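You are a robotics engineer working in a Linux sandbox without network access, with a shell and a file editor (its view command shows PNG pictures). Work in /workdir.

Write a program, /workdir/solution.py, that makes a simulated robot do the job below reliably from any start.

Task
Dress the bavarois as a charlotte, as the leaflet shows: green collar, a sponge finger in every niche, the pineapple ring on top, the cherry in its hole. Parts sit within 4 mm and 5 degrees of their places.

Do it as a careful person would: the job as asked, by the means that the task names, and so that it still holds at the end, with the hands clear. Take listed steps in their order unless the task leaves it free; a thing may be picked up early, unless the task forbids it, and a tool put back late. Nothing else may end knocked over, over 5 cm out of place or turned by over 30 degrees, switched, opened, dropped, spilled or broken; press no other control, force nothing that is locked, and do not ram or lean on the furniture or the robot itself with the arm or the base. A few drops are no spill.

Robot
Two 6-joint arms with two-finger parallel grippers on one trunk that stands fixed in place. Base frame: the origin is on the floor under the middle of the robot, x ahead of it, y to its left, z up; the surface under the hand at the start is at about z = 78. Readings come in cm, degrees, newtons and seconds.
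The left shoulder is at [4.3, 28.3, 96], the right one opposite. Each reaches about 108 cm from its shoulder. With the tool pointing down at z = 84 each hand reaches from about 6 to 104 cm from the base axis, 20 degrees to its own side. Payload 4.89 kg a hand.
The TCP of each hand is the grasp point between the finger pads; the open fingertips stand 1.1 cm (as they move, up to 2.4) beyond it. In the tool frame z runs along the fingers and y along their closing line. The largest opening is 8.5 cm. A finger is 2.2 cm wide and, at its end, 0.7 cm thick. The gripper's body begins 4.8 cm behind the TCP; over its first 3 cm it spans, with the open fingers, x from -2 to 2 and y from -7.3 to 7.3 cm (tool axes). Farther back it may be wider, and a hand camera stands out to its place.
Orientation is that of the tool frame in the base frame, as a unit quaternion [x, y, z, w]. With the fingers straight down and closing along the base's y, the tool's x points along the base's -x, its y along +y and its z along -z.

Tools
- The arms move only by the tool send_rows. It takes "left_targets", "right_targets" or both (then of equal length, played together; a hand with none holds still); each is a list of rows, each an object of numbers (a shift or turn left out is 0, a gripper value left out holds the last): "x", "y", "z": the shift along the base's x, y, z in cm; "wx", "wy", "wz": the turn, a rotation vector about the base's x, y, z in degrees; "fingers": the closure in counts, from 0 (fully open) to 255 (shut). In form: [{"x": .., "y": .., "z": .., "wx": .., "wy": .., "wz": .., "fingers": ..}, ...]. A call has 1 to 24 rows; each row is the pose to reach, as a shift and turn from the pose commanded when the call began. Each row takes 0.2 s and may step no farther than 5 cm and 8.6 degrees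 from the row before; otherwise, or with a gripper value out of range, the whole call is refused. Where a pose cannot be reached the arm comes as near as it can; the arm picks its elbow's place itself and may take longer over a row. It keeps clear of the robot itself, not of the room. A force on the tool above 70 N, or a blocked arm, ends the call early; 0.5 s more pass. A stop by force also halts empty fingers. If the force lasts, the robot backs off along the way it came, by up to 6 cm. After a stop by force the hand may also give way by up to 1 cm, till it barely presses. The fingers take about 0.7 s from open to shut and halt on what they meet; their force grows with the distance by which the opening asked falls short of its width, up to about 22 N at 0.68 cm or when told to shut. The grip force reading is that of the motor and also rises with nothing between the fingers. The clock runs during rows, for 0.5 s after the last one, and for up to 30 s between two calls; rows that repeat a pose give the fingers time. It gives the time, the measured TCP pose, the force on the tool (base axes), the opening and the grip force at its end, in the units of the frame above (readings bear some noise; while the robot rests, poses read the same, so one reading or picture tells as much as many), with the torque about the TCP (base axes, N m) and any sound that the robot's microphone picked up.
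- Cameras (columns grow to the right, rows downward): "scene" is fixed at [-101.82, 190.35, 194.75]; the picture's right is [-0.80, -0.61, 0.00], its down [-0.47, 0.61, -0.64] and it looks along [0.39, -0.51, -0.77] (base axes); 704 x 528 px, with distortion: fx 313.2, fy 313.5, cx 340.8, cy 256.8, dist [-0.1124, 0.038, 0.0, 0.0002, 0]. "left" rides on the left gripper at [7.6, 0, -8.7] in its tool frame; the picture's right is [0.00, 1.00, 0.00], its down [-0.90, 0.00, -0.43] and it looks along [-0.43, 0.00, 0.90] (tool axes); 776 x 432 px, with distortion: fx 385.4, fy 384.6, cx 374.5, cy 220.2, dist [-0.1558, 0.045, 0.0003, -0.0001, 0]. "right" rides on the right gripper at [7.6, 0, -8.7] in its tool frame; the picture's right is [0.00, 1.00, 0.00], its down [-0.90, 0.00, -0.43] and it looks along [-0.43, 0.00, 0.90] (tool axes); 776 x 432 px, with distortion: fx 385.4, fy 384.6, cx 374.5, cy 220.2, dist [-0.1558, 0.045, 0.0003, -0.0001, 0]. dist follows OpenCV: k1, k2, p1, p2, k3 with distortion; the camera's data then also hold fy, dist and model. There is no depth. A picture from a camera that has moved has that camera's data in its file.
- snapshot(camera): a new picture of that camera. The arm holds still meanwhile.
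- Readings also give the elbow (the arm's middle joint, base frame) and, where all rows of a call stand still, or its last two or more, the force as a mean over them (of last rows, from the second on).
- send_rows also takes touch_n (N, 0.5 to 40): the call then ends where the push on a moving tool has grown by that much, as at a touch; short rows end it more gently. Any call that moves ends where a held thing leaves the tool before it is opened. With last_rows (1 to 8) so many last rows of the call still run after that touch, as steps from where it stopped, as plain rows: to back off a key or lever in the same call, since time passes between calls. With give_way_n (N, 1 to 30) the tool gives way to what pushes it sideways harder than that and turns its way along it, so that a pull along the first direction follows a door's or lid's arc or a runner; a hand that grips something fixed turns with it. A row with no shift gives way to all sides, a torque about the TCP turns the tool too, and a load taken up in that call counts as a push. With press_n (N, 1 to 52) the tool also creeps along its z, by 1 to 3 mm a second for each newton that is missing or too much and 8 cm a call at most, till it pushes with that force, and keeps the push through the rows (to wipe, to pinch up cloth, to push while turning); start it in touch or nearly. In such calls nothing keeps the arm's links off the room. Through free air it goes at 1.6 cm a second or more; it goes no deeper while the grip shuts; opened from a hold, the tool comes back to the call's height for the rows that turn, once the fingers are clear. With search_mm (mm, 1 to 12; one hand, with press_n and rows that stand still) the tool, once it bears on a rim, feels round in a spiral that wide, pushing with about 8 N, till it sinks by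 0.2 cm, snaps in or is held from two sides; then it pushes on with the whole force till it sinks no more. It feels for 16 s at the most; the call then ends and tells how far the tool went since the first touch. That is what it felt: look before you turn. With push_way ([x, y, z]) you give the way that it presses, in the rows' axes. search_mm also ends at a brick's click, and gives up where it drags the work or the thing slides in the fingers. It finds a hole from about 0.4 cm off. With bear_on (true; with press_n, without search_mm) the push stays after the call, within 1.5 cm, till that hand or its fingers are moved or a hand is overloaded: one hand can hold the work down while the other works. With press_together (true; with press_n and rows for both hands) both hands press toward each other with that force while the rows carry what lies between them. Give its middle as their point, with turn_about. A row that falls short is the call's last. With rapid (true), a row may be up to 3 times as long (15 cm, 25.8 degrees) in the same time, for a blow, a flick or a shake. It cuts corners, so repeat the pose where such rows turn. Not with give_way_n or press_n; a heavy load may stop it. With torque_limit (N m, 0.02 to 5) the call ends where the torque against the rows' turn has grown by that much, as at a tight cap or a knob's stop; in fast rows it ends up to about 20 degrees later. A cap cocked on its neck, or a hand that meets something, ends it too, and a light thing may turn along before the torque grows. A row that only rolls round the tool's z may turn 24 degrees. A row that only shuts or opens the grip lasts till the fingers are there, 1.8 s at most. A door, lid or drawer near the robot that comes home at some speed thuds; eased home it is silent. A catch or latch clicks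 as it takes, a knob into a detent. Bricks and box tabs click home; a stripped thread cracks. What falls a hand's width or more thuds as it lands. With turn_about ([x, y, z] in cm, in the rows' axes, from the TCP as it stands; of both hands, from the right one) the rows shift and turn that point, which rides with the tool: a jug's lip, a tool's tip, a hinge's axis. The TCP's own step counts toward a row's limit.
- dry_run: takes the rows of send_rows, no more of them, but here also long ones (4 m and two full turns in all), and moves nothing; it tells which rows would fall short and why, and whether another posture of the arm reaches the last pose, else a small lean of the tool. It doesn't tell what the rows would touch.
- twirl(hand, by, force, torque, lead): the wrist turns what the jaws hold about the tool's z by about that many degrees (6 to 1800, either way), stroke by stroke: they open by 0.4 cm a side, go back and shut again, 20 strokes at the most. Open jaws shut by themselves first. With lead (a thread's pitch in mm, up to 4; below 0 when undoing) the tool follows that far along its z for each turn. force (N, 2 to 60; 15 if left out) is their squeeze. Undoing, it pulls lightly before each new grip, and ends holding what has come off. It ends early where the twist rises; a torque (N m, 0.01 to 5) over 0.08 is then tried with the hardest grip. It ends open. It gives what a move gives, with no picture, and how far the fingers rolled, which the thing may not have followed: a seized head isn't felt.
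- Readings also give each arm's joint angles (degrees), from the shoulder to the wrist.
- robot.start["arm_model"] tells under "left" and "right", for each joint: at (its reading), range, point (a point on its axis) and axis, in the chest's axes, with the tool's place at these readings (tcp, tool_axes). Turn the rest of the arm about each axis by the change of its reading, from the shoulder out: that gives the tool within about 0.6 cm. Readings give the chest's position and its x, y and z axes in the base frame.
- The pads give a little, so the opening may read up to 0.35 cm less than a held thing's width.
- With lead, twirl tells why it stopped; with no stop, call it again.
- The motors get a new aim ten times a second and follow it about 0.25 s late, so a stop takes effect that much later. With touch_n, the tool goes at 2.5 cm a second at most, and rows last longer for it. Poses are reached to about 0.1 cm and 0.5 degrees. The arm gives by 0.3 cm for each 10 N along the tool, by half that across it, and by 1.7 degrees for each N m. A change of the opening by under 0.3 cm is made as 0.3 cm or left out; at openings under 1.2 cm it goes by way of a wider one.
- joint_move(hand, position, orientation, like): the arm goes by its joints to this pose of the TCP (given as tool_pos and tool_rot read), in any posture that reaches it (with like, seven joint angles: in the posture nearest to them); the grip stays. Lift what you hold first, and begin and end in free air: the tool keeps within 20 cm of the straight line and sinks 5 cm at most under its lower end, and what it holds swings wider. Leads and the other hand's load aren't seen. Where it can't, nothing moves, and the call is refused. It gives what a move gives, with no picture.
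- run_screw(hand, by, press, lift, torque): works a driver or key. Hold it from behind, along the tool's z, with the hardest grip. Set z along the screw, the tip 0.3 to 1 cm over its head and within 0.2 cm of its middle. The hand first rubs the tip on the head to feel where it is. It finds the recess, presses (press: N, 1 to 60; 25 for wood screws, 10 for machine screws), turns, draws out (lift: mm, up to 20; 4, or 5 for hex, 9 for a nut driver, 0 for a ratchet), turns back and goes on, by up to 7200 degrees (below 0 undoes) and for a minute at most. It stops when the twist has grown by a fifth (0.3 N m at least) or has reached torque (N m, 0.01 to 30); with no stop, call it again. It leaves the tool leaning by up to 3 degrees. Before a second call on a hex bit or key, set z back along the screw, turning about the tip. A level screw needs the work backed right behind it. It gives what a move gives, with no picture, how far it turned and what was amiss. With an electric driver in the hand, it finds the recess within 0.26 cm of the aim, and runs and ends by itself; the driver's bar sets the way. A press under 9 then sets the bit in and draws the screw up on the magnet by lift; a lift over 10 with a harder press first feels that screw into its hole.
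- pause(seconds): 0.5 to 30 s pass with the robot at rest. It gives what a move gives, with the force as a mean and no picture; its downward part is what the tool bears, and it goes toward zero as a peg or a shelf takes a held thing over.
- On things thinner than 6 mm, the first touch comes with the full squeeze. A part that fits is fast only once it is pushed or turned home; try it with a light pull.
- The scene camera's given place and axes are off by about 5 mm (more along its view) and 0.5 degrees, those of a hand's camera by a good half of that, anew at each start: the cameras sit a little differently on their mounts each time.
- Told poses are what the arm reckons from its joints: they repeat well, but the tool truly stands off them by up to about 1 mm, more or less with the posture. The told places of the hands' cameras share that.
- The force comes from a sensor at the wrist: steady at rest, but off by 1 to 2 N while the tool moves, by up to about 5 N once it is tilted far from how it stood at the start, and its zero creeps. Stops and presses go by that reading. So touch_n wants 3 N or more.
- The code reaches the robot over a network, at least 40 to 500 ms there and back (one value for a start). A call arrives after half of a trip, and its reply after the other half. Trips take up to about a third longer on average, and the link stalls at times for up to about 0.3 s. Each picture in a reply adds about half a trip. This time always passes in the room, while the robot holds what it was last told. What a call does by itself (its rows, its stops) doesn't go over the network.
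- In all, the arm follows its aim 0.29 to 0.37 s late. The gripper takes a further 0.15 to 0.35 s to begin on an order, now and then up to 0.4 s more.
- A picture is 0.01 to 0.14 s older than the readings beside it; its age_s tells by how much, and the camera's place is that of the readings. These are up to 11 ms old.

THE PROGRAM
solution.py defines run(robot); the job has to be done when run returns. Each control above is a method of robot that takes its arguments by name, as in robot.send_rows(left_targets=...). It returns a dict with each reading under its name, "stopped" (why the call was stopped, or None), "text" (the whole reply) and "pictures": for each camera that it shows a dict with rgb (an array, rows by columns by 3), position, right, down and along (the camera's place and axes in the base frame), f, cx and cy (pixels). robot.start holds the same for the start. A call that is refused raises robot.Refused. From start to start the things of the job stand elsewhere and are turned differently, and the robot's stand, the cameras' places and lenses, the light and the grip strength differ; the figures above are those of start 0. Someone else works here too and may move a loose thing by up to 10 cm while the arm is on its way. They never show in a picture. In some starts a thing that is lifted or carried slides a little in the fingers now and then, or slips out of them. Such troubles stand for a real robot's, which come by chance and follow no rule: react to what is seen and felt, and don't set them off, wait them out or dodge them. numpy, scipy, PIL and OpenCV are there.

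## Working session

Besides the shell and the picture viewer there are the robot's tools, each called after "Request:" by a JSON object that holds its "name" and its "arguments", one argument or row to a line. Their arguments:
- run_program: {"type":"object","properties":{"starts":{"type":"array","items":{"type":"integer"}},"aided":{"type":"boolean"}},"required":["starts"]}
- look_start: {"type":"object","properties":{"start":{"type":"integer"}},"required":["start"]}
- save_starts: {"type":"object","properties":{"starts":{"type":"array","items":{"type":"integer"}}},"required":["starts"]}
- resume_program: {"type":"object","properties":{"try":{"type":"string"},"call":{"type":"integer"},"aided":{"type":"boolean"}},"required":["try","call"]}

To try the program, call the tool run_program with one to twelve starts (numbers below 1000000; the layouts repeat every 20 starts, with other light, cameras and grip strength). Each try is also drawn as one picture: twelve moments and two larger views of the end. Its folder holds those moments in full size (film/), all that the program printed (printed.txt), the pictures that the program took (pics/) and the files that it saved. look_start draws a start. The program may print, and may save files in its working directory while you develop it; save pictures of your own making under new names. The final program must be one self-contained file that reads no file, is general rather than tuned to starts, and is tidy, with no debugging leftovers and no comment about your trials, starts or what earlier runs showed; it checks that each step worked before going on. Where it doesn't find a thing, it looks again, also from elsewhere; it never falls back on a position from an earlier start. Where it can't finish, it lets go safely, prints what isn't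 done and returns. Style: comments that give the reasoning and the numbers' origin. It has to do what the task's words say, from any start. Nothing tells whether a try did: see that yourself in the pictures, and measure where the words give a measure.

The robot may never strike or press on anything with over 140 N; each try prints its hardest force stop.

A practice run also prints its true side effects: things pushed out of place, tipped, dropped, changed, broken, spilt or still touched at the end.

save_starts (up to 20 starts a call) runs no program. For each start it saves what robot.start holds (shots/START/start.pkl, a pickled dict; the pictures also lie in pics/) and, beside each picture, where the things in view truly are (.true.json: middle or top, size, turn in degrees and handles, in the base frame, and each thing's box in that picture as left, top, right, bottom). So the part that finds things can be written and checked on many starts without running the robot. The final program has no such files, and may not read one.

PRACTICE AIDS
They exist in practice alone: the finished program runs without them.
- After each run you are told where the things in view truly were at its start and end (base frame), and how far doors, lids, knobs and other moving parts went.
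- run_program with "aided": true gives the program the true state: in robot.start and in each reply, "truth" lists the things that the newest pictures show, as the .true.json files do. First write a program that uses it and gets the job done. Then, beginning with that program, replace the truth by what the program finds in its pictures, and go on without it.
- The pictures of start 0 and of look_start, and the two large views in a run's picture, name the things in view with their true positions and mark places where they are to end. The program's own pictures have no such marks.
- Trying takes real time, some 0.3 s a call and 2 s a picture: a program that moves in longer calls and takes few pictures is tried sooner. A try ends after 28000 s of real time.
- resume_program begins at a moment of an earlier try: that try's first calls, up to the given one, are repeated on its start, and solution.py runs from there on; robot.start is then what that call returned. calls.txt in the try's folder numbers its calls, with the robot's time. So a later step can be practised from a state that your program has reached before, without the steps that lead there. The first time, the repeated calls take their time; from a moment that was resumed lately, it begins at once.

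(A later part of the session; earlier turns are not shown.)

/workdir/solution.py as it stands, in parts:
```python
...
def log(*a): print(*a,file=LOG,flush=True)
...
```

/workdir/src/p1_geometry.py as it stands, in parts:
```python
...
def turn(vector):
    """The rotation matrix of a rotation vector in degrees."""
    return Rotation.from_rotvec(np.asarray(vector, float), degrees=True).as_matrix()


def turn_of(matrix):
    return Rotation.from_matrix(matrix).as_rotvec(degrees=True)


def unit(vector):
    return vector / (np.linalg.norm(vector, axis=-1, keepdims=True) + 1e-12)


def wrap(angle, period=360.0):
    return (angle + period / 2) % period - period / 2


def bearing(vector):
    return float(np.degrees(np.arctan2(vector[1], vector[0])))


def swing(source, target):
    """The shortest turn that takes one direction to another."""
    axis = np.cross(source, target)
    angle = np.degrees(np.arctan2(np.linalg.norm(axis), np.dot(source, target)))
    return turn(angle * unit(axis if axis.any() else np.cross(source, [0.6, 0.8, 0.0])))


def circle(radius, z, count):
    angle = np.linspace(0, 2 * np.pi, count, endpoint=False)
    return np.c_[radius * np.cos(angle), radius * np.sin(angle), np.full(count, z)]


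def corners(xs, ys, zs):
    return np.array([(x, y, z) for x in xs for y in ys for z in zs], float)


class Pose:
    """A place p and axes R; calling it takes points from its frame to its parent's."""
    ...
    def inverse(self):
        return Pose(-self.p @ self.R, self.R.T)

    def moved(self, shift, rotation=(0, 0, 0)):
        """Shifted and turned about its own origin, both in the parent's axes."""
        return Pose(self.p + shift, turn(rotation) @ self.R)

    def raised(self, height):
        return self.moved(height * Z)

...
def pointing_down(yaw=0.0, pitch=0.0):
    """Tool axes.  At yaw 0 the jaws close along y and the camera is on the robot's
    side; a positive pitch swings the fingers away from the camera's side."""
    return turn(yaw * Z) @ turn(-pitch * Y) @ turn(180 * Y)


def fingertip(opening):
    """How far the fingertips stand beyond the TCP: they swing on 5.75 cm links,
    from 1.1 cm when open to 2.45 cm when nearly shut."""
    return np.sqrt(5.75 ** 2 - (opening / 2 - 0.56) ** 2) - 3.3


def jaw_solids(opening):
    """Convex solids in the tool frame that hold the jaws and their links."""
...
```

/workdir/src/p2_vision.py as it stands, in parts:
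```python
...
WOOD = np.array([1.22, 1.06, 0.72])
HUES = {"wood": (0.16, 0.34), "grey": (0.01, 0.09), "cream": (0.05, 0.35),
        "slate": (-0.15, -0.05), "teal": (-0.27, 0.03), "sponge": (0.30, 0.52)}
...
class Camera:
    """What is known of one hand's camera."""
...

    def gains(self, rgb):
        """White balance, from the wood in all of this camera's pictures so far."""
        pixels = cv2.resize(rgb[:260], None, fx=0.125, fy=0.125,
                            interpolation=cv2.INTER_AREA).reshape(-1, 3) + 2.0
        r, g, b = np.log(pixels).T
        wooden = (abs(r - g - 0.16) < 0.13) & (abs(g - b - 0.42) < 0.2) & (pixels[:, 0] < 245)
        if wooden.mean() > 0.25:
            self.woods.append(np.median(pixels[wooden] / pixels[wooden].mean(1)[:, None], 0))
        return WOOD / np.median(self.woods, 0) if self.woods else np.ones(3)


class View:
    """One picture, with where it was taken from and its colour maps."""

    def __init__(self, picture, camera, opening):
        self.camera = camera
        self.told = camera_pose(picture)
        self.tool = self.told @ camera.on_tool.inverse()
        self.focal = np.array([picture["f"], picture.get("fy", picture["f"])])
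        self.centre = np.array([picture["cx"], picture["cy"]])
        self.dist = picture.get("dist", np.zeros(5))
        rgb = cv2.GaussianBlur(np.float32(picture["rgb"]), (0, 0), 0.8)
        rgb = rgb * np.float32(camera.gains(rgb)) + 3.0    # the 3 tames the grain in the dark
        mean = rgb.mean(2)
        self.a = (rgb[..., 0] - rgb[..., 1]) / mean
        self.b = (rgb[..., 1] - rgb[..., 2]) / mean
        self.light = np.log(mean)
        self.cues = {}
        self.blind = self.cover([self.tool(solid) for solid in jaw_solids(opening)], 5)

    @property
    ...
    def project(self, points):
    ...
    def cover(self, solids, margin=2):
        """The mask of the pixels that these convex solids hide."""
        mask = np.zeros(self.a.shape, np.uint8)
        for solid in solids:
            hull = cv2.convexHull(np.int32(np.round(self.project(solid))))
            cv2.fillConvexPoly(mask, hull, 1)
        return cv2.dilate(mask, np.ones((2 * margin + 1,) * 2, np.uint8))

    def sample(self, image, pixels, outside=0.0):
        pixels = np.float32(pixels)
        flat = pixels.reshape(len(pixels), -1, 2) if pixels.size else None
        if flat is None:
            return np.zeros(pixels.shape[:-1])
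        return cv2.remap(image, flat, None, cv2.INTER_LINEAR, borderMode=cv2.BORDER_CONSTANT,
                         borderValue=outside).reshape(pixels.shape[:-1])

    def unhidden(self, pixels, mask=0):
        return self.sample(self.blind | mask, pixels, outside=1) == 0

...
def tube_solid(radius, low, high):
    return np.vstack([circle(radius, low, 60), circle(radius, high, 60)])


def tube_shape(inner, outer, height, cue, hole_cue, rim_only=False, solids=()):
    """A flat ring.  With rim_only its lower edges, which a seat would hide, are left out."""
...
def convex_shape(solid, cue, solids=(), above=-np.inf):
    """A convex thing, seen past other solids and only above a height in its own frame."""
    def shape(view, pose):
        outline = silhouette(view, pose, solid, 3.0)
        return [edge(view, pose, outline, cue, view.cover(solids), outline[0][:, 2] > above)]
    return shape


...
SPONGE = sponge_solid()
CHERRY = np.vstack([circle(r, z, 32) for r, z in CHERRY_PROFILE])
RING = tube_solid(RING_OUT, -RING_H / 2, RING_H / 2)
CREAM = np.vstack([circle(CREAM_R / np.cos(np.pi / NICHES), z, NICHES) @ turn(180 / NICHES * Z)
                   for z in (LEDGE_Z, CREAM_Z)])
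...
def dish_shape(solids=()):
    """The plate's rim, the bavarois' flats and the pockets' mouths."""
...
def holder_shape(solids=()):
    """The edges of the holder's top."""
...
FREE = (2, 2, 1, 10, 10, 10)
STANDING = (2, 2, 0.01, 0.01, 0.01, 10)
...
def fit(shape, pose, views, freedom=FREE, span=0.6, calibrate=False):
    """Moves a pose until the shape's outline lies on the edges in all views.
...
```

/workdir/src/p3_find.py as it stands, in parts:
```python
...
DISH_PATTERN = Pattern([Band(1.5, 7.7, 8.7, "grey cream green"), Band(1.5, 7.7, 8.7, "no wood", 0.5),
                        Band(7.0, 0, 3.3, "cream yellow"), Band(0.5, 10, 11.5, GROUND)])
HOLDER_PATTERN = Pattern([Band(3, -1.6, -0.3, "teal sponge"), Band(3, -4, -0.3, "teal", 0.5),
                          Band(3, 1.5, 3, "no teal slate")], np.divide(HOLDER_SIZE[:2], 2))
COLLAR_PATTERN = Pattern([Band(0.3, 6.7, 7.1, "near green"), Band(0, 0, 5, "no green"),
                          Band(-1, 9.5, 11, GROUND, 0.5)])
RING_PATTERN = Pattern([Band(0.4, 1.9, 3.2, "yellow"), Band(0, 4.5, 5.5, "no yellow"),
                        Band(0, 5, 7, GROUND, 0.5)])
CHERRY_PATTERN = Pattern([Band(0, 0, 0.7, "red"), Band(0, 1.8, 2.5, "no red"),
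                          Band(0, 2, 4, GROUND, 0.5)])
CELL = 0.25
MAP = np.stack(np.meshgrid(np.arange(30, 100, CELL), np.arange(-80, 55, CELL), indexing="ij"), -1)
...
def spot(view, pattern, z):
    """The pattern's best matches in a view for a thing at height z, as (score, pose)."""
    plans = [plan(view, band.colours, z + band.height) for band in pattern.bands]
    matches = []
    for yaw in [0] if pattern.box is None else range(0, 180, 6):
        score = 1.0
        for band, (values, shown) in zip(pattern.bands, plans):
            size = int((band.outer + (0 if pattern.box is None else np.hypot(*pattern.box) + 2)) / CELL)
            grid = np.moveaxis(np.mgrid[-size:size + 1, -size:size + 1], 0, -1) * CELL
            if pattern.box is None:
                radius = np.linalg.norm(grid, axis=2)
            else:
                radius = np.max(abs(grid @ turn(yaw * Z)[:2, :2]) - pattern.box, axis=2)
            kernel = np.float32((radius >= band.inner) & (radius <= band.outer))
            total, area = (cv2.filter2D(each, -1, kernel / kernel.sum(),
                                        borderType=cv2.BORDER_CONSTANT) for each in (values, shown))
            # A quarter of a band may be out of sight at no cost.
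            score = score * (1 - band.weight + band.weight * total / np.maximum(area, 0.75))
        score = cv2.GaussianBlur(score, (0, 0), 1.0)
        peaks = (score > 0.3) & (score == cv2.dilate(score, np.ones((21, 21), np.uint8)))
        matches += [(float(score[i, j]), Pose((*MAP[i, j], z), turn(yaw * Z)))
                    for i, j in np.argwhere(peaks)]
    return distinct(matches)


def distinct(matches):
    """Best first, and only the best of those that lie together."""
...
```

```bash
cd /workdir && python - <<'E'
s=open('src/p2_vision.py').read()
a=s.index('    def gains(self, rgb):'); b=s.index('class View:')
s=s[:a]+'''    def gains(self, pixels):
        """White balance, from the wood among these pixels and those of earlier pictures."""
        r, g, b = np.log(pixels + 2).T
        wood = pixels[(abs(r - g - 0.16) < 0.13) & (abs(g - b - 0.45) < 0.2) & (pixels[:, 0] < 245)]
        if len(wood) > 100:
            self.woods.append(np.median(wood / wood.mean(1, keepdims=True), 0))
        return WOOD / np.median(self.woods, 0) if self.woods else np.ones(3)


'''+s[b:]
s=s.replace('''        rgb = rgb * np.float32(camera.gains(rgb)) + 3.0    # the 3 tames the grain in the dark
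''','''        self.size = rgb.shape[:2]
        self.blind = self.cover([self.tool(solid) for solid in jaw_solids(opening)], 5)
        table = self.project(TABLE_PATCH)
        columns, rows = np.int32(table[self.unhidden(table)]).T
        rgb = rgb * np.float32(camera.gains(rgb[rows, columns])) + 3.0   # 3 tames the grain
''').replace('''        self.cues = {}
        self.blind = self.cover([self.tool(solid) for solid in jaw_solids(opening)], 5)
''','''        self.cues = {}
''').replace("np.zeros(self.a.shape, np.uint8)","np.zeros(self.size, np.uint8)")
s=s.replace('''HUES = {''','''TABLE_PATCH = corners(range(56, 80), range(-35, 25), (TABLE_Z,))    # well clear of the floor
HUES = {''')
s=s.replace('''        return self.sample(self.blind | mask, pixels, outside=1) == 0''','''        return self.sample(np.float32(self.blind | mask), pixels, outside=1) == 0''')
open('src/p2_vision.py','w').write(s)
s=open('src/p3_find.py').read()
s=s.replace("CELL = 0.25","CELL = 0.35").replace("range(0, 180, 6)","range(0, 180, 8)").replace("np.ones((21, 21), np.uint8)","np.ones((15, 15), np.uint8)")
open('src/p3_find.py','w').write(s)
E
cat > src/p4_hand.py <<'E'
# ----------------------------------------------------------------------------
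# The hands
# ----------------------------------------------------------------------------
class Setback(Exception):
    """Something did not go as planned; the step may be tried again."""


def counts(opening):
    """The closure that gives an opening: 0 is 8.5 cm, 255 is shut."""
    return int(round(255 * (1 - opening / 8.5)))


def gripper_points(opening):
    """Points on the jaws, the body, the wrist and the camera, in the tool frame."""
    return np.vstack(jaw_solids(opening) + [circle(4.5, z, 12) for z in (-9, -14, -19, -24)]
                     + [corners((5.5, 9.6), (-3, 0, 3), (-7, -11))])


def tool_yaw(pose):
    return wrap(bearing(pose.R[:, 1]) - 90)


def backed(tool, distance):
    """The tool's pose, drawn back along its fingers."""
    return tool.moved(-distance * tool.axis)


class Hand:
    """One arm with its gripper and camera."""

    def __init__(self, robot, side):
        self.robot, self.side, self.reading = robot, side, robot.start
        self.aim = self.pose           # the commanded pose, from which rows are counted
        self.camera = Camera(robot.start["pictures"][side], self.pose)
        self.shoulder = np.add(robot.start["chest position"],
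                               robot.start["arm_model"][side]["point"][0])
        self.source = None             # the tool's pose where it took what it now holds

    @property
    def pose(self):
        return Pose(self.reading[self.side + "_tool_pos"],
                    Rotation.from_quat(self.reading[self.side + "_tool_rot"]).as_matrix())

    @property
    def opening(self):
        return self.reading[self.side + "_width"]

    @property
    def squeeze(self):
        return self.reading[self.side + "_finger_force"]

    def overreach(self, tool):
        """By how much a pose is too far.  The wrist lies 24.2 cm behind the TCP; the arm's
        two long links make 83.7 cm and its offsets 8.9 cm, of which 2 cm are kept spare."""
        wrist = backed(tool, 24.2).p - self.shoulder
        return np.hypot(*wrist[:2]) - 6.9 - np.sqrt(max(83.7 ** 2 - wrist[2] ** 2, 0))

    def picture(self):
        picture = self.robot.snapshot(camera=self.side)["pictures"][self.side]
        return View(picture, self.camera, self.opening)

    def send(self, rows, **options):
        self.reading = self.robot.send_rows(**{self.side + "_targets": rows}, **options)
        if self.reading["stopped"]:
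            self.aim = self.pose
        return not self.reading["stopped"]

    def move(self, goal, step=3.0, touch=None, opening=None):
        """Goes straight to a pose in rows of that step; tells whether it got there."""
        options = {} if touch is None else {"touch_n": touch}
        fingers = {} if opening is None else {"fingers": counts(opening)}
        while True:
            way = np.r_[goal.p - self.aim.p, turn_of(goal.R @ self.aim.R.T)]
            count = int(max(np.linalg.norm(way[:3]) / step, np.linalg.norm(way[3:]) / 8)) + 1
            # Two more rows at the goal let the arm settle; a call takes 24 at most.
            shares = np.minimum(np.arange(1, min(count + 2, 24) + 1) / count, 1)
            if not self.send([dict(zip(("x", "y", "z", "wx", "wy", "wz"), map(float, way * share)),
                                   **fingers) for share in shares], **options):
                return False
            self.aim = self.aim.moved(way[:3] * shares[-1], way[3:] * shares[-1])
            miss = np.r_[self.pose.p - self.aim.p, turn_of(self.pose.R @ self.aim.R.T)]
            if np.linalg.norm(miss[:3]) > 0.6 or np.linalg.norm(miss[3:]) > 2.5:
                self.aim = self.pose     # a pose that is missed is no longer the commanded one
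                return False
            if touch is None:            # in free air the readings keep the sum from drifting
                self.aim = self.aim.moved(0.25 * miss[:3], 0.25 * miss[3:])
            if shares[-1] == 1:
                return True

    def travel(self, goal, height, opening=None):
        """Goes up to a safe height, across, and down to a pose."""
        start = Pose((*self.aim.p[:2], max(self.aim.p[2], height)), self.aim.R)
        over = Pose((*goal.p[:2], max(goal.p[2], height)), goal.R)
        legs = [start, over, goal]
        if abs(tool_yaw(over) - tool_yaw(start)) > 135:   # the wrist cannot turn round the back
            legs.insert(1, Pose((start.p + over.p) / 2,
                                pointing_down((tool_yaw(over) + tool_yaw(start)) / 2)))
        return all(self.move(leg, opening=opening) for leg in legs
                   if leg is goal and opening is not None or not self.is_at(leg))

    def is_at(self, pose):
        return (np.linalg.norm(pose.p - self.aim.p) < 0.15
                and np.linalg.norm(turn_of(pose.R @ self.aim.R.T)) < 0.6)

    def jaws(self, closure):
        if not self.send([{"fingers": int(closure)}]):
            self.reading = self.robot.pause(seconds=1.0)    # the jaws may still be on their way

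    def pinch(self, widest, narrowest, force):
        """Takes hold of a soft thing.  Asked for a millimetre less than the thing's width
        the jaws would press with 20 N, so they try one count (0.33 mm) after another.
        They make no change under 3 mm, hence the step back in between."""
        for closure in range(counts(widest), counts(narrowest) + 1):
            self.jaws(closure)
            if self.squeeze >= force:
                return True
            self.jaws(closure - 12)
        return False


E
cat > src/p5_job.py <<'E'
# ----------------------------------------------------------------------------
# The job
# ----------------------------------------------------------------------------
# size: radius and half height.  gape: the opening on the way down.  pinch: the range of
# openings in which the jaws meet it, and a force that holds it; None for a full squeeze.
# bite: how far the fingertips reach below its middle.
Part = namedtuple("Part", "name pattern shape size gape pinch bite")
COLLAR_PART = Part("collar", COLLAR_PATTERN,
                   tube_shape(COLLAR_IN, COLLAR_OUT, COLLAR_H, "green", "green"),
                   (COLLAR_OUT, COLLAR_H / 2), 1.4, None, 0.0)
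RING_PART = Part("pineapple ring", RING_PATTERN,
                 tube_shape(RING_IN, RING_OUT, RING_H, "yellow", "lit yellow"),
                 (RING_OUT, RING_H / 2), 8.5, (7.33, 6.9, 1.5), 0.3)
CHERRY_PART = Part("cherry", CHERRY_PATTERN, convex_shape(BALL, "red"),
                   (1.1, 1.0), 3.6, (2.13, 1.8, 0.8), 0.55)
SPONGE_PART = Part("sponge finger", None, convex_shape(SPONGE, "sponge"),
                   (1.3, SPONGE_H / 2), 2.4, (1.13, 0.97, 1.0), 1.8 - SPONGE_H / 2)
LOOSE = (COLLAR_PART, RING_PART, CHERRY_PART)

TALLEST = POCKET_Z + SPONGE_H      # sponge fingers, in the dish or the holder
LEAFLET_SLOPE = 0.36               # its face leans back by 9.6 cm over its 26.5 cm
LEAFLET_H = 26.5
PARKING = {"left": (38, 40, 105), "right": (38, -44, 105)}
# Poses from which the cameras cover the table between them, the fingertips above the
# leaflet.  The left hand stays near the robot, as a fridge stands at the table's left end.
SURVEY = [("left", (46, 14, 114), 8), ("right", (42, -10, 112), 0), ("right", (64, -10, 112), 0),
          ("right", (64, -45, 112), 0), ("right", (42, -45, 112), 0)]
SHIFTING = (1, 1, 0.01, 0.01, 0.01, 0.01)


def gap(first, second):
    """The level distance between two poses."""
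    return float(np.linalg.norm((first.p - second.p)[:2]))


def note(*words):
    pass


class Charlotte:
    def __init__(self, robot):
        self.left, self.right = Hand(robot, "left"), Hand(robot, "right")
        self.dish = self.holder = None
        self.places = {}           # where the loose parts were last seen, by name
        self.seated = set()        # the loose parts that are in their places, by name
        self.filled = set()        # the niches with a sponge finger
        self.stock = set()         # the holder's slots with one
        self.holder_seen_by = None

    # ---- where things are, and are to be ----

    @property
    def table(self):
        return TABLE_Z if self.dish is None else self.dish.p[2]

    def seat(self, part):
        return self.dish.raised(part.size[1] + (LEDGE_Z if part is COLLAR_PART else CREAM_Z))

    def niche(self, k):
        """The pose of a sponge finger in a niche: its width lies along the bavarois."""
        return (self.dish @ Pose(R=turn(360 / NICHES * k * Z))
                @ Pose((NICHE_R, 0, POCKET_Z + SPONGE_H / 2), turn(90 * Z)))

    def slot(self, k):
        return self.holder @ Pose((*SLOTS[k], SLOT_Z + SPONGE_H / 2))

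    def dressing(self, but=None):
        """The solids that stand in the dish so far."""
        return ([self.niche(k)(SPONGE) for k in self.filled if k != but]
                + [self.seat(RING_PART)(RING)] * (RING_PART.name in self.seated))

    def clearance(self, tool, opening, part=None, behind=-np.inf):
        """How far the hand stays from all known things but the part it is after.
        The leaflet stands behind the dish, and behind any part that lies farther back."""
        points = tool(gripper_points(opening))
        posts = [(self.dish.p, PLATE_R, WALL_Z), (self.dish.p, COLLAR_OUT, TALLEST)]
        if self.holder is not None:
            posts += [(self.holder((x, 0, 0)), 6.0, TALLEST) for x in (-7, -3.5, 0, 3.5, 7)]
        posts += [(self.places[each.name].p, each.size[0], 2 + each.size[1]) for each in LOOSE
                  if each is not part and each.name in self.places]
        height = points[:, 2] - self.table
        gaps = [np.maximum(np.linalg.norm((points - middle)[:, :2], axis=1) - radius, height - top)
                for middle, radius, top in posts]
        foot = max(self.dish.p[0] + PLATE_R, behind)
        gaps.append(np.maximum(foot + LEAFLET_SLOPE * height - points[:, 0], height - LEAFLET_H))
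        return float(np.min(gaps))

    # ---- moving and looking ----

    def safe_height(self, hand):
        """The TCP's height at which the fingertips (2.5 cm lower) pass over all things with
        1 cm to spare; a sponge finger hangs 7 cm lower still."""
        return self.table + TALLEST + (3.5 if hand.source is None else 10.5)

    def park(self, hand):
        hand.travel(Pose(PARKING[hand.side], pointing_down()), self.safe_height(hand))

    def go(self, hand, goal, opening=None):
        """Takes an empty hand to a pose, with the other one out of its way."""
        self.park(self.left if hand is self.right else self.right)
        if hand.overreach(goal) > 0.5 or not hand.travel(goal, self.safe_height(hand), opening):
            raise Setback(f"the {hand.side} hand did not get to {np.round(goal.p)}")

    def viewpoint(self, hand, target, distance, yaw, pitch):
        """The tool's pose that aims the camera at a point, drawn in to where the arm reaches."""
        eye = Pose(R=pointing_down(yaw, pitch)) @ hand.camera.on_tool
        tool = Pose(target - distance * eye.axis - eye.p, pointing_down(yaw, pitch))
        while max(hand.overreach(tool), hand.overreach(tool.raised(4))) > 0:
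            tool = tool.moved(0.5 * unit((hand.shoulder - tool.p) * (1, 1, 0)))
        return tool

    def look(self, hand, target, distance, yaw=0, pitch=0, behind=-np.inf):
        """A picture of a point; from farther off where the hand would have no room."""
        tool = self.viewpoint(hand, target, distance, yaw, pitch)
        while self.clearance(tool, 8.5, behind=behind) < 1.5:
            distance += 1.5
            tool = self.viewpoint(hand, target, distance, yaw, pitch)
        self.go(hand, tool, 8.5)
        return hand.picture()

    def survey(self, attempt):
        """Pictures of the whole table; each attempt takes them from other places."""
        shift, yaw = [((0, 0, 0), 0), ((-3, -9, 2), 25), ((2, 6, 0), -25)][attempt % 3]
        views = []
        for side, place, pitch in SURVEY:
            hand = getattr(self, side)
            self.go(hand, Pose(np.add(place, shift), pointing_down(yaw, pitch)), 8.5)
            views.append(hand.picture())
        return views

    # ---- dish and holder ----

    def best_standing(self, views, pattern, shape, yaws):
        """The match of a pattern in these views that the shape's outline bears out best."""
        matches = sorted(((score, pose, view) for view in views
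                          for score, pose in spot(view, pattern, self.table)[:3]),
                         key=lambda match: -match[0])[:6]
        fits = [fit(shape(pose), pose.moved(0, yaw * Z), [view], STANDING, 1.2)
                for _, pose, view in matches for yaw in yaws]
        fits = [each for each in fits if each.support > 0.6 and each.count > 40]
        return max(fits, key=lambda each: each.support * each.count ** 0.25).pose if fits else None

    def find_dish(self, views):
        """Takes the dish's pose from these views, and keeps the niches' numbering."""
        def shape(pose):
            return dish_shape([solid + pose.p - self.dish.p for solid in self.dressing()])

        pose = self.best_standing(views, DISH_PATTERN, shape, (0, 12, 24))
        if pose is not None:
            before = -90 if self.dish is None else self.dish.yaw
            self.dish = Pose(pose.p, turn((before + wrap(pose.yaw - before, 360 / NICHES)) * Z))
        return pose is not None

    def find_holder(self, views):
        def shape(pose):
            return holder_shape([(pose @ Pose((*xy, SLOT_Z + SPONGE_H / 2)))(SPONGE) for xy in SLOTS])

        pose = self.best_standing(views, HOLDER_PATTERN, shape, (0,))
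        if pose is not None:
            self.holder = Pose(pose.p, turn((wrap(pose.yaw + 90, 180) - 90) * Z))
        return pose is not None

    def get_bearings(self):
        """Finds everything roughly."""
        for attempt in range(3):
            views = self.survey(attempt)
            if self.find_dish(views) and self.find_holder(views):
                for part in LOOSE:
                    self.places.update({part.name: pose for pose in self.leads(part, views)[:1]})
                note("bearings")
                return
        raise Setback("the dish or the holder is not to be seen")

    def calibrate(self, hand):
        """Finds the camera's error on its mount: seen from all round, the dish has to stay put.
        The dish's pose then is the one that this arm's own readings give it."""
        target = self.dish.raised(3).p
        views = [self.look(hand, target, *way) for way in (
            (24, -90, 0), (27, -45, -15), (21, 0, 15), (27, 45, -15), (24, 90, 0), (22, 0, -5))]
        hand.camera.error = Pose()
        self.find_dish(views[-1:])
        result = fit(dish_shape(), self.dish, views, (2, 2, 0.01, 0.01, 0.01, 10), 1.0, True)
        note("calibrate", hand, result)
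        if result.support < 0.7:
            raise Setback("the pictures of the dish do not agree")
        self.dish = result.pose

    def track_dish(self, views, solids=()):
        """Measures the dish again, as it slides at a light push; tells whether it was there."""
        result = fit(dish_shape(self.dressing() + list(solids)), self.dish, views,
                     (0.5, 0.5, 0.001, 0.001, 0.001, 0.7))
        note("track", views, result)
        if result.support < 0.5 or result.count < 25:
            return False
        self.dish = result.pose
        return True

    def view_dish(self, hand, yaws):
        """Pictures of the dish from some sides, and its pose from them."""
        for attempt in range(4):
            views = [self.look(hand, self.dish.raised(5).p, 22, yaw, -5) for yaw in yaws]
            if self.track_dish(views):
                return views
            if not self.find_dish(views[-1:]):
                self.find_dish(self.survey(attempt))
        raise Setback("the dish is not to be found")

    def view_holder(self, hand):
        """Measures the holder with this hand's camera and sees which slots hold a finger."""
        for attempt in range(4):
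            # The fingers are seen best against the holder: from above, and from its right.
            views = [self.look(hand, self.holder.raised(3).p, 29, yaw, -15) for yaw in (0, 60)]
            if self.find_holder(views):
                sponges = [self.slot(k)(SPONGE) for k in range(len(SLOTS))]
                result = fit(holder_shape(sponges), self.holder, views, STANDING)
                note("holder", hand, result)
                if result.support > 0.6:
                    self.holder, self.holder_seen_by = result.pose, hand
                    self.stock = {k for k in range(len(SLOTS)) if self.in_slot(k, views) is not None}
                    return
            else:
                self.find_holder(self.survey(attempt))
        raise Setback("the holder is not to be found")

    def in_slot(self, k, views):
        """The pose of the finger that stands in a slot, or None."""
        others = [self.slot(j)(SPONGE) for j in (self.stock if len(views) == 1 else ()) if j != k]
        shape = convex_shape(SPONGE, "sponge", others, HOLDER_SIZE[2] - SLOT_Z - SPONGE_H / 2 + 0.4)
        result = fit(shape, self.slot(k), views, (0.05, 0.05, 0.02, 1, 1, 1), 0.4)
        note("slot", k, result)
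        return result.pose if result.support > 0.3 else None

    # ---- loose parts ----

    def leads(self, part, views):
        """Where a part may lie by these views, the likeliest place first."""
        z = self.table + 0.5 + part.size[1]        # between bare table and the 1 cm board
        return [pose for _, pose in distinct([match for view in views
                                              for match in spot(view, part.pattern, z)])]

    def measure(self, part, guess):
        """The pose of a part that lies within 12 cm of a guess, or None."""
        distance = 15 + 1.2 * part.size[0]
        for _ in range(3):                         # it may be moved between the pictures
            first = self.look(self.right, guess.p, 27, 0, -10)
            near = [pose for pose in self.leads(part, [first]) if gap(pose, guess) < 12]
            if not near:
                return None
            guess = fit(part.shape, near[0], [first], FREE, 1.0).pose
            views = [self.look(self.right, guess.p, distance, yaw) for yaw in (-40, 40)]
            result = fit(part.shape, guess, views, FREE, 1.0)
            note("measure", part, result)
            if result.support > 0.5:
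                # What seems to lie higher is a picture on the leaflet.
                return result.pose if result.pose.p[2] < self.table + 3.2 else None
        return None

    def locate(self, part):
        """Measures a part where it was last seen, else wherever the table shows it."""
        guesses = [self.places[part.name]] if part.name in self.places else []
        for attempt in range(4):
            for guess in guesses:
                self.places[part.name] = guess
                pose = self.measure(part, guess)
                if pose is not None:
                    self.places[part.name] = pose
                    return pose
                del self.places[part.name]
            if attempt < 3:
                guesses = self.leads(part, self.survey(attempt))[:3]
        raise Setback(f"the {part.name} is not to be found")

    # ---- taking and setting down ----

    def grasp(self, part, pose, yaw):
        """The tool's pose for taking a part: along its axis, the collar by its wall."""
        axes = swing(Z, Z if part is CHERRY_PART else pose.axis) @ pointing_down(yaw)
        aside = (COLLAR_IN + COLLAR_OUT) / 2 if part is COLLAR_PART else 0
        width = part.pinch[0] if part.pinch else 0.3
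        return Pose(pose.p, axes) @ Pose((0, -aside, part.bite - fingertip(width)))

    def roomiest(self, part, pose, yaws):
        """Of the grasps at these yaws, the first with 1.5 cm of room, else the roomiest."""
        def room(tool):
            return min(1.5, self.clearance(tool, part.gape, part, pose.p[0] + part.size[0]))
        return max((self.grasp(part, pose, yaw) for yaw in yaws), key=room)

    def take(self, hand, part, pose, tool, check):
        """Takes a part that was seen at a pose, and gives that pose in the tool frame.
        check(view) tells whether it is still there; it is asked before the jaws go down
        round the part, and again before they close."""
        self.go(hand, backed(tool, 4.5), part.gape)
        if not check(hand.picture()):
            raise Setback(f"the {part.name} is no longer where it was")
        if not hand.move(tool, 0.4, touch=4):
            raise Setback(f"the jaws met something on their way to the {part.name}")
        if part is not SPONGE_PART and not check(hand.picture()):
            raise Setback(f"the {part.name} is not between the jaws")
        if part.pinch is None:
            hand.jaws(255)
        if not (hand.pinch(*part.pinch) if part.pinch else hand.opening > 0.1):
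            raise Setback(f"the jaws did not get hold of the {part.name}")
        hand.source = tool
        note("took", hand, part)
        return tool.inverse() @ pose

    def take_loose(self, part, pose, yaws):
        def check(view):
            result = fit(part.shape, pose, [view], SHIFTING)
            note("check", part, result, gap(result.pose, pose))
            return result.support > 0.4 and gap(result.pose, pose) < 0.3
        return self.take(self.right, part, pose, self.roomiest(part, pose, yaws), check)

    def in_hand(self, hand, part, held, view):
        """Measures how a part now sits in the jaws, in which it may have slid or sagged."""
        freedom = {COLLAR_PART: (0.3, 0.3, 0.3, 4, 4, 4), RING_PART: (0.2, 0.2, 0.2, 3, 3, 3),
                   CHERRY_PART: (0.1, 0.1, 0.2, 0.01, 0.01, 0.01),
                   SPONGE_PART: (0.05, 0.05, 0.15, 1, 1, 0.1)}[part]
        result = fit(part.shape, view.tool @ held, [view], freedom, 0.6)
        note("in hand", hand, part, result, held, view.tool.inverse() @ result.pose)
        if result.support < 0.35:
            raise Setback(f"the {part.name} is not in the jaws")
        return view.tool.inverse() @ result.pose

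    def carry(self, hand, part, held, goal):
        """Carries a part to a pose of the tool.  A light grip may be taken for a loss,
        so a stop on the way is followed by a look."""
        for _ in range(3):
            if hand.travel(goal, self.safe_height(hand)):
                return
            self.in_hand(hand, part, held, hand.picture())
        raise Setback(f"the {part.name} could not be carried to its place")

    def bring(self, hand, part, held, seat, yaw, hover):
        """Brings a part over its seat, a function of the dish's present pose, and
        gives the tool's pose that has it there, upright."""
        def tool():
            axes = pointing_down(yaw())
            if part is not CHERRY_PART:
                axes = swing(axes @ held.axis, Z) @ axes
            return Pose(seat().p - axes @ held.p, axes)

        for attempt in range(3):
            self.carry(hand, part, held, tool().raised(hover))
            view = hand.picture()
            held = self.in_hand(hand, part, held, view)
            solid = {RING_PART: RING, CHERRY_PART: BALL, SPONGE_PART: SPONGE}.get(part)
            before = self.dish
            if self.track_dish([view], [] if solid is None else [(view.tool @ held)(solid)]):
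                if gap(before, self.dish) < 0.5:
                    return tool()
            else:
                self.find_dish([view])
        raise Setback("the dish is not where it was")

    def lower(self, hand, tool, approach):
        """Lowers what the hand holds, the last stretch slowly and by touch."""
        if not hand.move(tool.raised(approach), 1.0, touch=4):
            raise Setback("something is in the way above the seat")
        hand.move(tool, 0.2, touch=3)
        note("lowered", hand, hand.pose.p - tool.p)
        if hand.pose.p[2] > tool.p[2] + 0.7:
            raise Setback("the part does not go down to its seat")

    def release(self, hand, opening, rise=6.0):
        hand.jaws(counts(opening))
        hand.source = None
        hand.move(hand.aim.raised(rise), 1.5)

    def let_go(self, hand):
        """Frees a hand after a setback: what it still holds goes back to where it came from."""
        hand.reading = hand.robot.pause(seconds=1.0)
        if hand.source is not None and hand.squeeze > 0.4 and hand.opening > 0.1:
            if hand.travel(hand.source.raised(3), self.safe_height(hand)):
                hand.move(hand.source, 0.2, touch=3)
        if hand.source is not None:
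            hand.jaws(counts(min(max(hand.opening + 0.7, 1.3), 8.5)))
            hand.source = None
        hand.move(Pose((*hand.aim.p[:2], max(hand.aim.p[2], self.safe_height(hand))), hand.aim.R), 1.5)

    # ---- the steps ----

    def misfit(self, part, shape, freedom):
        """Looks at a part on the dish; gives its pose and how far that is from its seat."""
        views = self.view_dish(self.right, (-45, 45))
        result = fit(shape, self.seat(part), views, freedom, 0.8)
        error = np.linalg.norm(result.pose.p - self.seat(part).p)
        note("misfit", part, result, error)
        return (result.pose, error) if result.support > 0.4 else (None, np.inf)

    def set_collar(self):
        part, hand = COLLAR_PART, self.right
        # The inner jaw has room only in front of one of the bavarois' flats.
        def yaw():
            return wrap(self.dish.yaw + 90, 360 / NICHES)
        pose = self.locate(part)
        held = self.take_loose(part, pose, [yaw() + 36 * k for k in (0, -1, 1, -2, 2)])
        tool = self.bring(hand, part, held, lambda: self.seat(part), yaw, 7)
        self.lower(hand, tool, 1.5)
        self.release(hand, 1.25)
        shape = tube_shape(COLLAR_IN, COLLAR_OUT, COLLAR_H, "green", "green", True, [self.dish(CREAM)])
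        pose, error = self.misfit(part, shape, (1, 1, 0.5, 3, 3, 3))
        if error > 0.3 or pose.tilt > 2:
            raise Setback("the collar is not on its ledge")
        self.seated.add(part.name)
        del self.places[part.name]

    def set_ring(self):
        part, hand = RING_PART, self.right
        pose = self.locate(part)
        held = self.take_loose(part, pose, (0, -20, 20, -45, 45, -70, 70, 90))
        tool = self.bring(hand, part, held, lambda: self.seat(part), lambda: 0, 4)
        self.lower(hand, tool, 1.2)
        self.release(hand, 8.3)
        self.seated.add(part.name)
        pose, error = self.misfit(part, part.shape, SHIFTING)
        if error > 0.25:
            self.seated.remove(part.name)
            raise Setback("the ring is not in the middle")
        del self.places[part.name]

    def set_sponge(self, k):
        part = SPONGE_PART
        def yaw():
            return wrap(self.niche(k).yaw - start, 180) + start
        start = wrap(self.niche(k).yaw, 180)
        hover = self.grasp(part, self.niche(k), yaw()).raised(10)
        hand = self.left if self.left.overreach(hover) < 0 else self.right
        if self.holder_seen_by is not hand:
            self.view_holder(hand)
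        if not self.stock:
            raise Setback("the holder is empty")
        # The right hand reaches only the nearer slots, so the left begins with the others.
        slot = (min if hand is self.right else max)(
            self.stock, key=lambda j: self.right.overreach(self.slot(j)))
        pose = self.slot(slot)
        tool = self.grasp(part, pose, pose.yaw if start < 0 else pose.yaw + 180)

        def check(view):
            sponges = [self.slot(j)(SPONGE) for j in self.stock]
            result = fit(holder_shape(sponges), self.holder, [view], (0.2, 0.2, 0.01, 0.01, 0.01, 0.5))
            note("holder check", result, gap(result.pose, self.holder))
            return (result.support > 0.5 and gap(result.pose, self.holder) < 0.2
                    and self.in_slot(slot, [view]) is not None)

        self.holder_seen_by = None
        held = self.take(hand, part, pose, tool, check)
        self.stock.remove(slot)
        if not hand.move(tool.raised(3), 1.0):
            self.in_hand(hand, part, held, hand.picture())
        tool = self.bring(hand, part, held, lambda: self.niche(k), yaw, 9.8)
        self.lower(hand, tool, 2.6)
        self.release(hand, 1.7, 9.0)
        self.filled.add(k)
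        view = hand.picture()
        self.track_dish([view])
        if self.in_niche(k, [view]) is None:
            self.filled.remove(k)
            raise Setback("the sponge finger does not stand in its niche")
        self.holder_seen_by = hand

    def in_niche(self, k, views):
        shape = convex_shape(SPONGE, "sponge", self.dressing(k), 0)
        result = fit(shape, self.niche(k), views, (0.1, 0.1, 0.1, 2, 2, 1), 0.5)
        note("niche", k, result, self.niche(k).inverse() @ result.pose)
        return result.pose if result.support > 0.25 else None

    def set_cherry(self):
        part, hand = CHERRY_PART, self.right
        pose = self.locate(part)
        note("cherry", pose)
        held = self.take_loose(part, pose, (0, -20, 20, -45, 45, -70, 70, 90))
        tool = self.bring(hand, part, held, lambda: self.seat(part), lambda: 0, 6)
        floor = self.seat(RING_PART).p[2] + RING_H / 2 + fingertip(2.1) + 0.1
        self.lower(hand, Pose((*tool.p[:2], floor), tool.R), 1.5)
        self.release(hand, 2.6)
        pose, error = self.misfit(part, convex_shape(BALL, "red", above=0.3), (0.3, 0.3, 0.3, 0.01, 0.01, 0.01))
        if error > 0.35:
            raise Setback("the cherry is not in its hole")
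        self.seated.add(part.name)
        del self.places[part.name]

    def attempt(self, name, step, *arguments, tries=5):
        """Does a step, again after a setback; tells whether it got done."""
        for _ in range(tries):
            try:
                step(*arguments)
                return True
            except Setback as setback:
                print(f"{name}: {setback}")
                note("setback", name, setback)
                for hand in (self.left, self.right):
                    self.let_go(hand)
        print(f"Not done: {name}.")
        return False

    def dress(self):
        if not (self.attempt("finding the kit", self.get_bearings, tries=1)
                and all(self.attempt(f"calibrating the {hand.side} camera", self.calibrate, hand)
                        for hand in (self.left, self.right))):
            return
        self.attempt("collar", self.set_collar)
        self.attempt("pineapple ring", self.set_ring)
        for k in range(NICHES):
            self.attempt(f"sponge finger {k + 1}", self.set_sponge, k, tries=3)
        self.attempt("cherry", self.set_cherry)
        for hand in (self.left, self.right):
            self.park(hand)


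def run(robot):
    Charlotte(robot).dress()
E
python - <<'E'
s=open('/workdir/src/p2_vision.py').read()
s=s.replace("RING = tube_solid(","BALL = np.vstack([circle(np.cos(t), np.sin(t), 32) for t in np.linspace(-1.5, 1.5, 17)])\nRING = tube_solid(")
open('/workdir/src/p2_vision.py','w').write(s)
E
cat > devtail.py <<'E'


# ================= development harness =================
import pickle as _pk, time as _time, traceback as _tb
np.set_printoptions(precision=2, suppress=True, linewidth=250)
_LOG = open('log.txt', 'w'); _S = dict(n=0, truth=[], t=0, all={}, job=None, moved={})
def _log(*a): print(f"{_S['t']:6.1f}", *a, file=_LOG, flush=True)
_NAMES = {'collar': 'green collar', 'pineapple ring': 'pineapple ring', 'cherry': 'cocktail cherry', 'sponge finger': 'sponge finger'}
def _true(name, near):
    c = [t for t in _S['truth'] if t['name'] == name]
    if not c: return ''
    t = min(c, key=lambda t: np.linalg.norm(np.array(t['centre']) - near)); d = near - np.array(t['centre'])
    if name in ('bavarois dish', 'biscuit holder'): d = d[:2]
    return f" [err {d} yaw {t['yaw']} tilt {t['tilt']}]"
def _fmt(w):
    if isinstance(w, Fit): return f"fit({w.pose.p} yaw {w.pose.yaw:.1f} tilt {w.pose.tilt:.1f} sup {w.support:.2f} n {w.count})"
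    if isinstance(w, Pose): return f"P({w.p} ax {w.axis})"
    if isinstance(w, Hand): return f"{w.side}(w {w.opening} f {w.squeeze})"
    if isinstance(w, Part): return w.name
    if isinstance(w, list) and w and isinstance(w[0], View): return f"{len(w)}v"
    if isinstance(w, float): return f"{w:.2f}"
    return str(w)
def note(*words):
    f = [w for w in words if isinstance(w, Fit)]; p = [w for w in words if isinstance(w, Part)]; extra = ''
    name = _NAMES[p[0].name] if p else {'calibrate': 'bavarois dish', 'track': 'bavarois dish', 'holder': 'biscuit holder', 'holder check': 'biscuit holder', 'slot': 'sponge finger', 'niche': 'sponge finger'}.get(words[0])
    if f and name: extra = _true(name, f[0].pose.p)
    if words[0] == 'calibrate': extra += f" mount {words[1].camera.error.p} {turn_of(words[1].camera.error.R)}"
    if words[0] == 'bearings':
        j = _S['job']; extra = f"dish {_fmt(j.dish)} {j.dish.yaw:.0f} holder {_fmt(j.holder)} {j.holder.yaw:.0f} " + ' '.join(f"{k} {v.p}" for k, v in j.places.items())
    _log(f"#{_S['n']}", *map(_fmt, words), extra)
    if words[0] == 'cherry' and 'HOOK' in globals(): HOOK(_S['job'], *words[1:])
class _Spy:
    def __init__(s, r): s.r = r; s.start = r.start; s.Refused = r.Refused; s.last = r.start
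    def __getattr__(s, k):
        def call(**kw):
            out = getattr(s.r, k)(**kw); _S['t'] = out.get('time_s', _S['t']); _S['truth'] = out.get('truth') or []
            for t in _S['truth']:
                if t['name'] in ('bavarois dish', 'biscuit holder', 'green collar', 'pineapple ring', 'cocktail cherry'):
                    o = _S['all'].get(t['name']); _S['all'][t['name']] = t; j = _S['job']
                    if o and j.left.source is None and j.right.source is None and np.linalg.norm(np.subtract(o['centre'], t['centre'])) > 0.6: _log('   MOVED', t['name'], o['centre'], t['centre'], t['tilt'])
            if k == 'snapshot':
                _S['n'] += 1; h = kw['camera']; hand = getattr(_S['job'], h); j = _S['job']
                p = dict(out['pictures'][h]); p['rgb'] = cv2.imencode('.png', p['rgb'], [cv2.IMWRITE_PNG_COMPRESSION, 1])[1]
                _pk.dump(dict(hand=h, picture=p, truth=_S['truth'], opening=hand.opening, error=(hand.camera.error.p, hand.camera.error.R), on_tool=(hand.camera.on_tool.p, hand.camera.on_tool.R), woods=hand.camera.woods,
                              dish=None if j.dish is None else (j.dish.p, j.dish.R), holder=None if j.holder is None else (j.holder.p, j.holder.R), filled=j.filled, stock=j.stock, seated=j.seated), open(f"v{_S['n']:03}.pkl", 'wb'))
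            else:
                for h in ('left', 'right'):
                    rows = kw.get(h + '_targets')
                    if rows and (out['stopped'] or 'heard' in out or (len(rows) == 1 and out[h + '_finger_force'] > 0.3)):
                        _log('   call', h, len(rows), rows[-1].get('fingers'), out[h + '_tool_pos'], 'w', out[h + '_width'], 'f', out[h + '_finger_force'], 'F', out[h + '_force'], (out['stopped'] or '')[:75], out.get('heard', ''))
            return out
        return call
def run(robot):
    t0 = _time.process_time(); job = _S['job'] = Charlotte(_Spy(robot))
    try: MAIN(job) if 'MAIN' in globals() else job.dress()
    except Exception: _tb.print_exc(file=_LOG); _LOG.flush(); raise
    _log('END cpu', round(_time.process_time() - t0), 'pics', _S['n'])
E
cat > mk.sh <<'E'
#!/bin/bash
# mk.sh [extra.py]: development build; mk.sh final: the plain program
cd /workdir
if [ "$1" = final ]; then cat src/p[1-9]_*.py > solution.py; else cat src/p[1-9]_*.py $1 devtail.py > solution.py; fi
python -m py_compile solution.py && wc -l solution.py
E
chmod +x mk.sh
cat > hook1.py <<'E'

def HOOK(job, pose):
    for d,yaw,pitch in ((14,0,-20),(14,-100,15),(14,-50,15),(14,0,15),(14,50,15),(14,100,15)):
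        job.places.pop('cherry',None)
        job.look(job.right,pose.p,d,yaw,pitch,pose.p[0]+1.1); _log('cherryview',_S['n'])
    job.places['cherry']=pose
E
./mk.sh hook1.py; df -h /workdir | tail -1
```

```text
1228 solution.py
/dev/vda        252G  2.1G   80G   3% /
```

Request:
{"name": "run_program", "arguments": {
  "starts": [22],
  "aided": true
}}

```text
start 22: the program crashed; ended at 32 s after 17 calls; force stops 0; side effects: none; picture: runs/009_start22/film.png
truly, at the start (base frame, cm): bavarois dish middle [71.0, -1.9, 81.4], turned -85.0 degrees; sponge finger middle [66.7, 31.7, 83.0], turned -90.0 degrees; sponge finger middle [66.7, 27.1, 83.0], turned -90.0 degrees; sponge finger middle [66.7, 22.5, 83.0], turned -90.0 degrees; sponge finger middle [66.7, 17.9, 83.0], turned -90.0 degrees; sponge finger middle [66.7, 13.3, 83.0], turned -90.0 degrees; sponge finger middle [72.3, 31.7, 83.0], turned -90.0 degrees; sponge finger middle [72.3, 27.1, 83.0], turned -90.0 degrees; sponge finger middle [72.3, 22.5, 83.0], turned -90.0 degrees; sponge finger middle [72.3, 17.9, 83.0], turned -90.0 degrees; sponge finger middle [72.3, 13.3, 83.0], turned -90.0 degrees; green collar middle [66.4, -40.1, 80.1], turned -37.0 degrees; pineapple ring middle [79.6, -20.8, 79.2], turned 164.0 degrees; cocktail cherry middle [57.4, -20.5, 79.0], turned 6.0 degrees; biscuit holder middle [69.5, 22.5, 79.5], turned -90.0 degrees; garnish board middle [68.9, -28.9, 78.5], turned -91.0 degrees
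truly, at the end (base frame, cm): bavarois dish middle [71.0, -1.9, 81.4], turned -85.0 degrees; sponge finger middle [66.7, 31.7, 83.0], turned -90.0 degrees; sponge finger middle [66.7, 27.1, 83.0], turned -90.0 degrees; sponge finger middle [66.7, 22.5, 83.0], turned -90.0 degrees; sponge finger middle [66.7, 17.9, 83.0], turned -90.0 degrees; sponge finger middle [66.7, 13.3, 83.0], turned -90.0 degrees; sponge finger middle [72.3, 31.7, 83.0], turned -90.0 degrees; sponge finger middle [72.3, 27.1, 83.0], turned -90.0 degrees; sponge finger middle [72.3, 22.5, 83.0], turned -90.0 degrees; sponge finger middle [72.3, 17.9, 83.0], turned -90.0 degrees; sponge finger middle [72.3, 13.3, 83.0], turned -90.0 degrees; green collar middle [66.4, -40.1, 80.1], turned -37.0 degrees; pineapple ring middle [79.6, -20.8, 79.2], turned 164.0 degrees; cocktail cherry middle [57.4, -20.5, 79.0], turned 6.0 degrees; biscuit holder middle [69.5, 22.5, 79.5], turned -90.0 degrees
truly, parts that move: kitchen scale tare button slides from 0 (shut) to 2 (open) mm: -0 at the start, -0 to -0 on the way, -0 at the end
Traceback (most recent call last):
  File "solution.py", line 1226, in run
    try: MAIN(job) if 'MAIN' in globals() else job.dress()
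                                               ~~~~~~~~~^^
  File "solution.py", line 1151, in dress
    if not (self.attempt("finding the kit", self.get_bearings, tries=1)
            ~~~~~~~~~~~~^^^^^^^^^^^^^^^^^^^^^^^^^^^^^^^^^^^^^^^^^^^^^^^
  File "solution.py", line 1140, in attempt
    step(*arguments)
    ~~~~^^^^^^^^^^^^
  File "solution.py", line 820, in get_bearings
    if self.find_dish(views) and self.find_holder(views):
       ~~~~~~~~~~~~~~^^^^^^^
  File "solution.py", line 801, in find_dish
    pose = self.best_standing(views, DISH_PATTERN, shape, (0, 12, 24))
  File "solution.py", line 791, in best_standing
    fits = [fit(shape(pose), pose.moved(0, yaw * Z), [view], STANDING, 1.2)
                ~~~~~^^^^^^
  File "solution.py", line 799, in shape
    return dish_shape([solid + pose.p - self.dish.p for solid in self.dressing()])
                                                                 ~~~~~~~~~~~~~^^
  File "solution.py", line 723, in dressing
    + [self.seat(RING_PART)(RING)] * (RING_PART.name in self.seated))
       ~~~~~~~~~^^^^^^^^^^^
  File "solution.py", line 710, in seat
    return self.dish.raised(part.size[1] + (LEDGE_Z if part is COLLAR_PART else CREAM_Z))
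           ^^^^^^^^^^^^^^^^
AttributeError: 'NoneType' object has no attribute 'raised'
```

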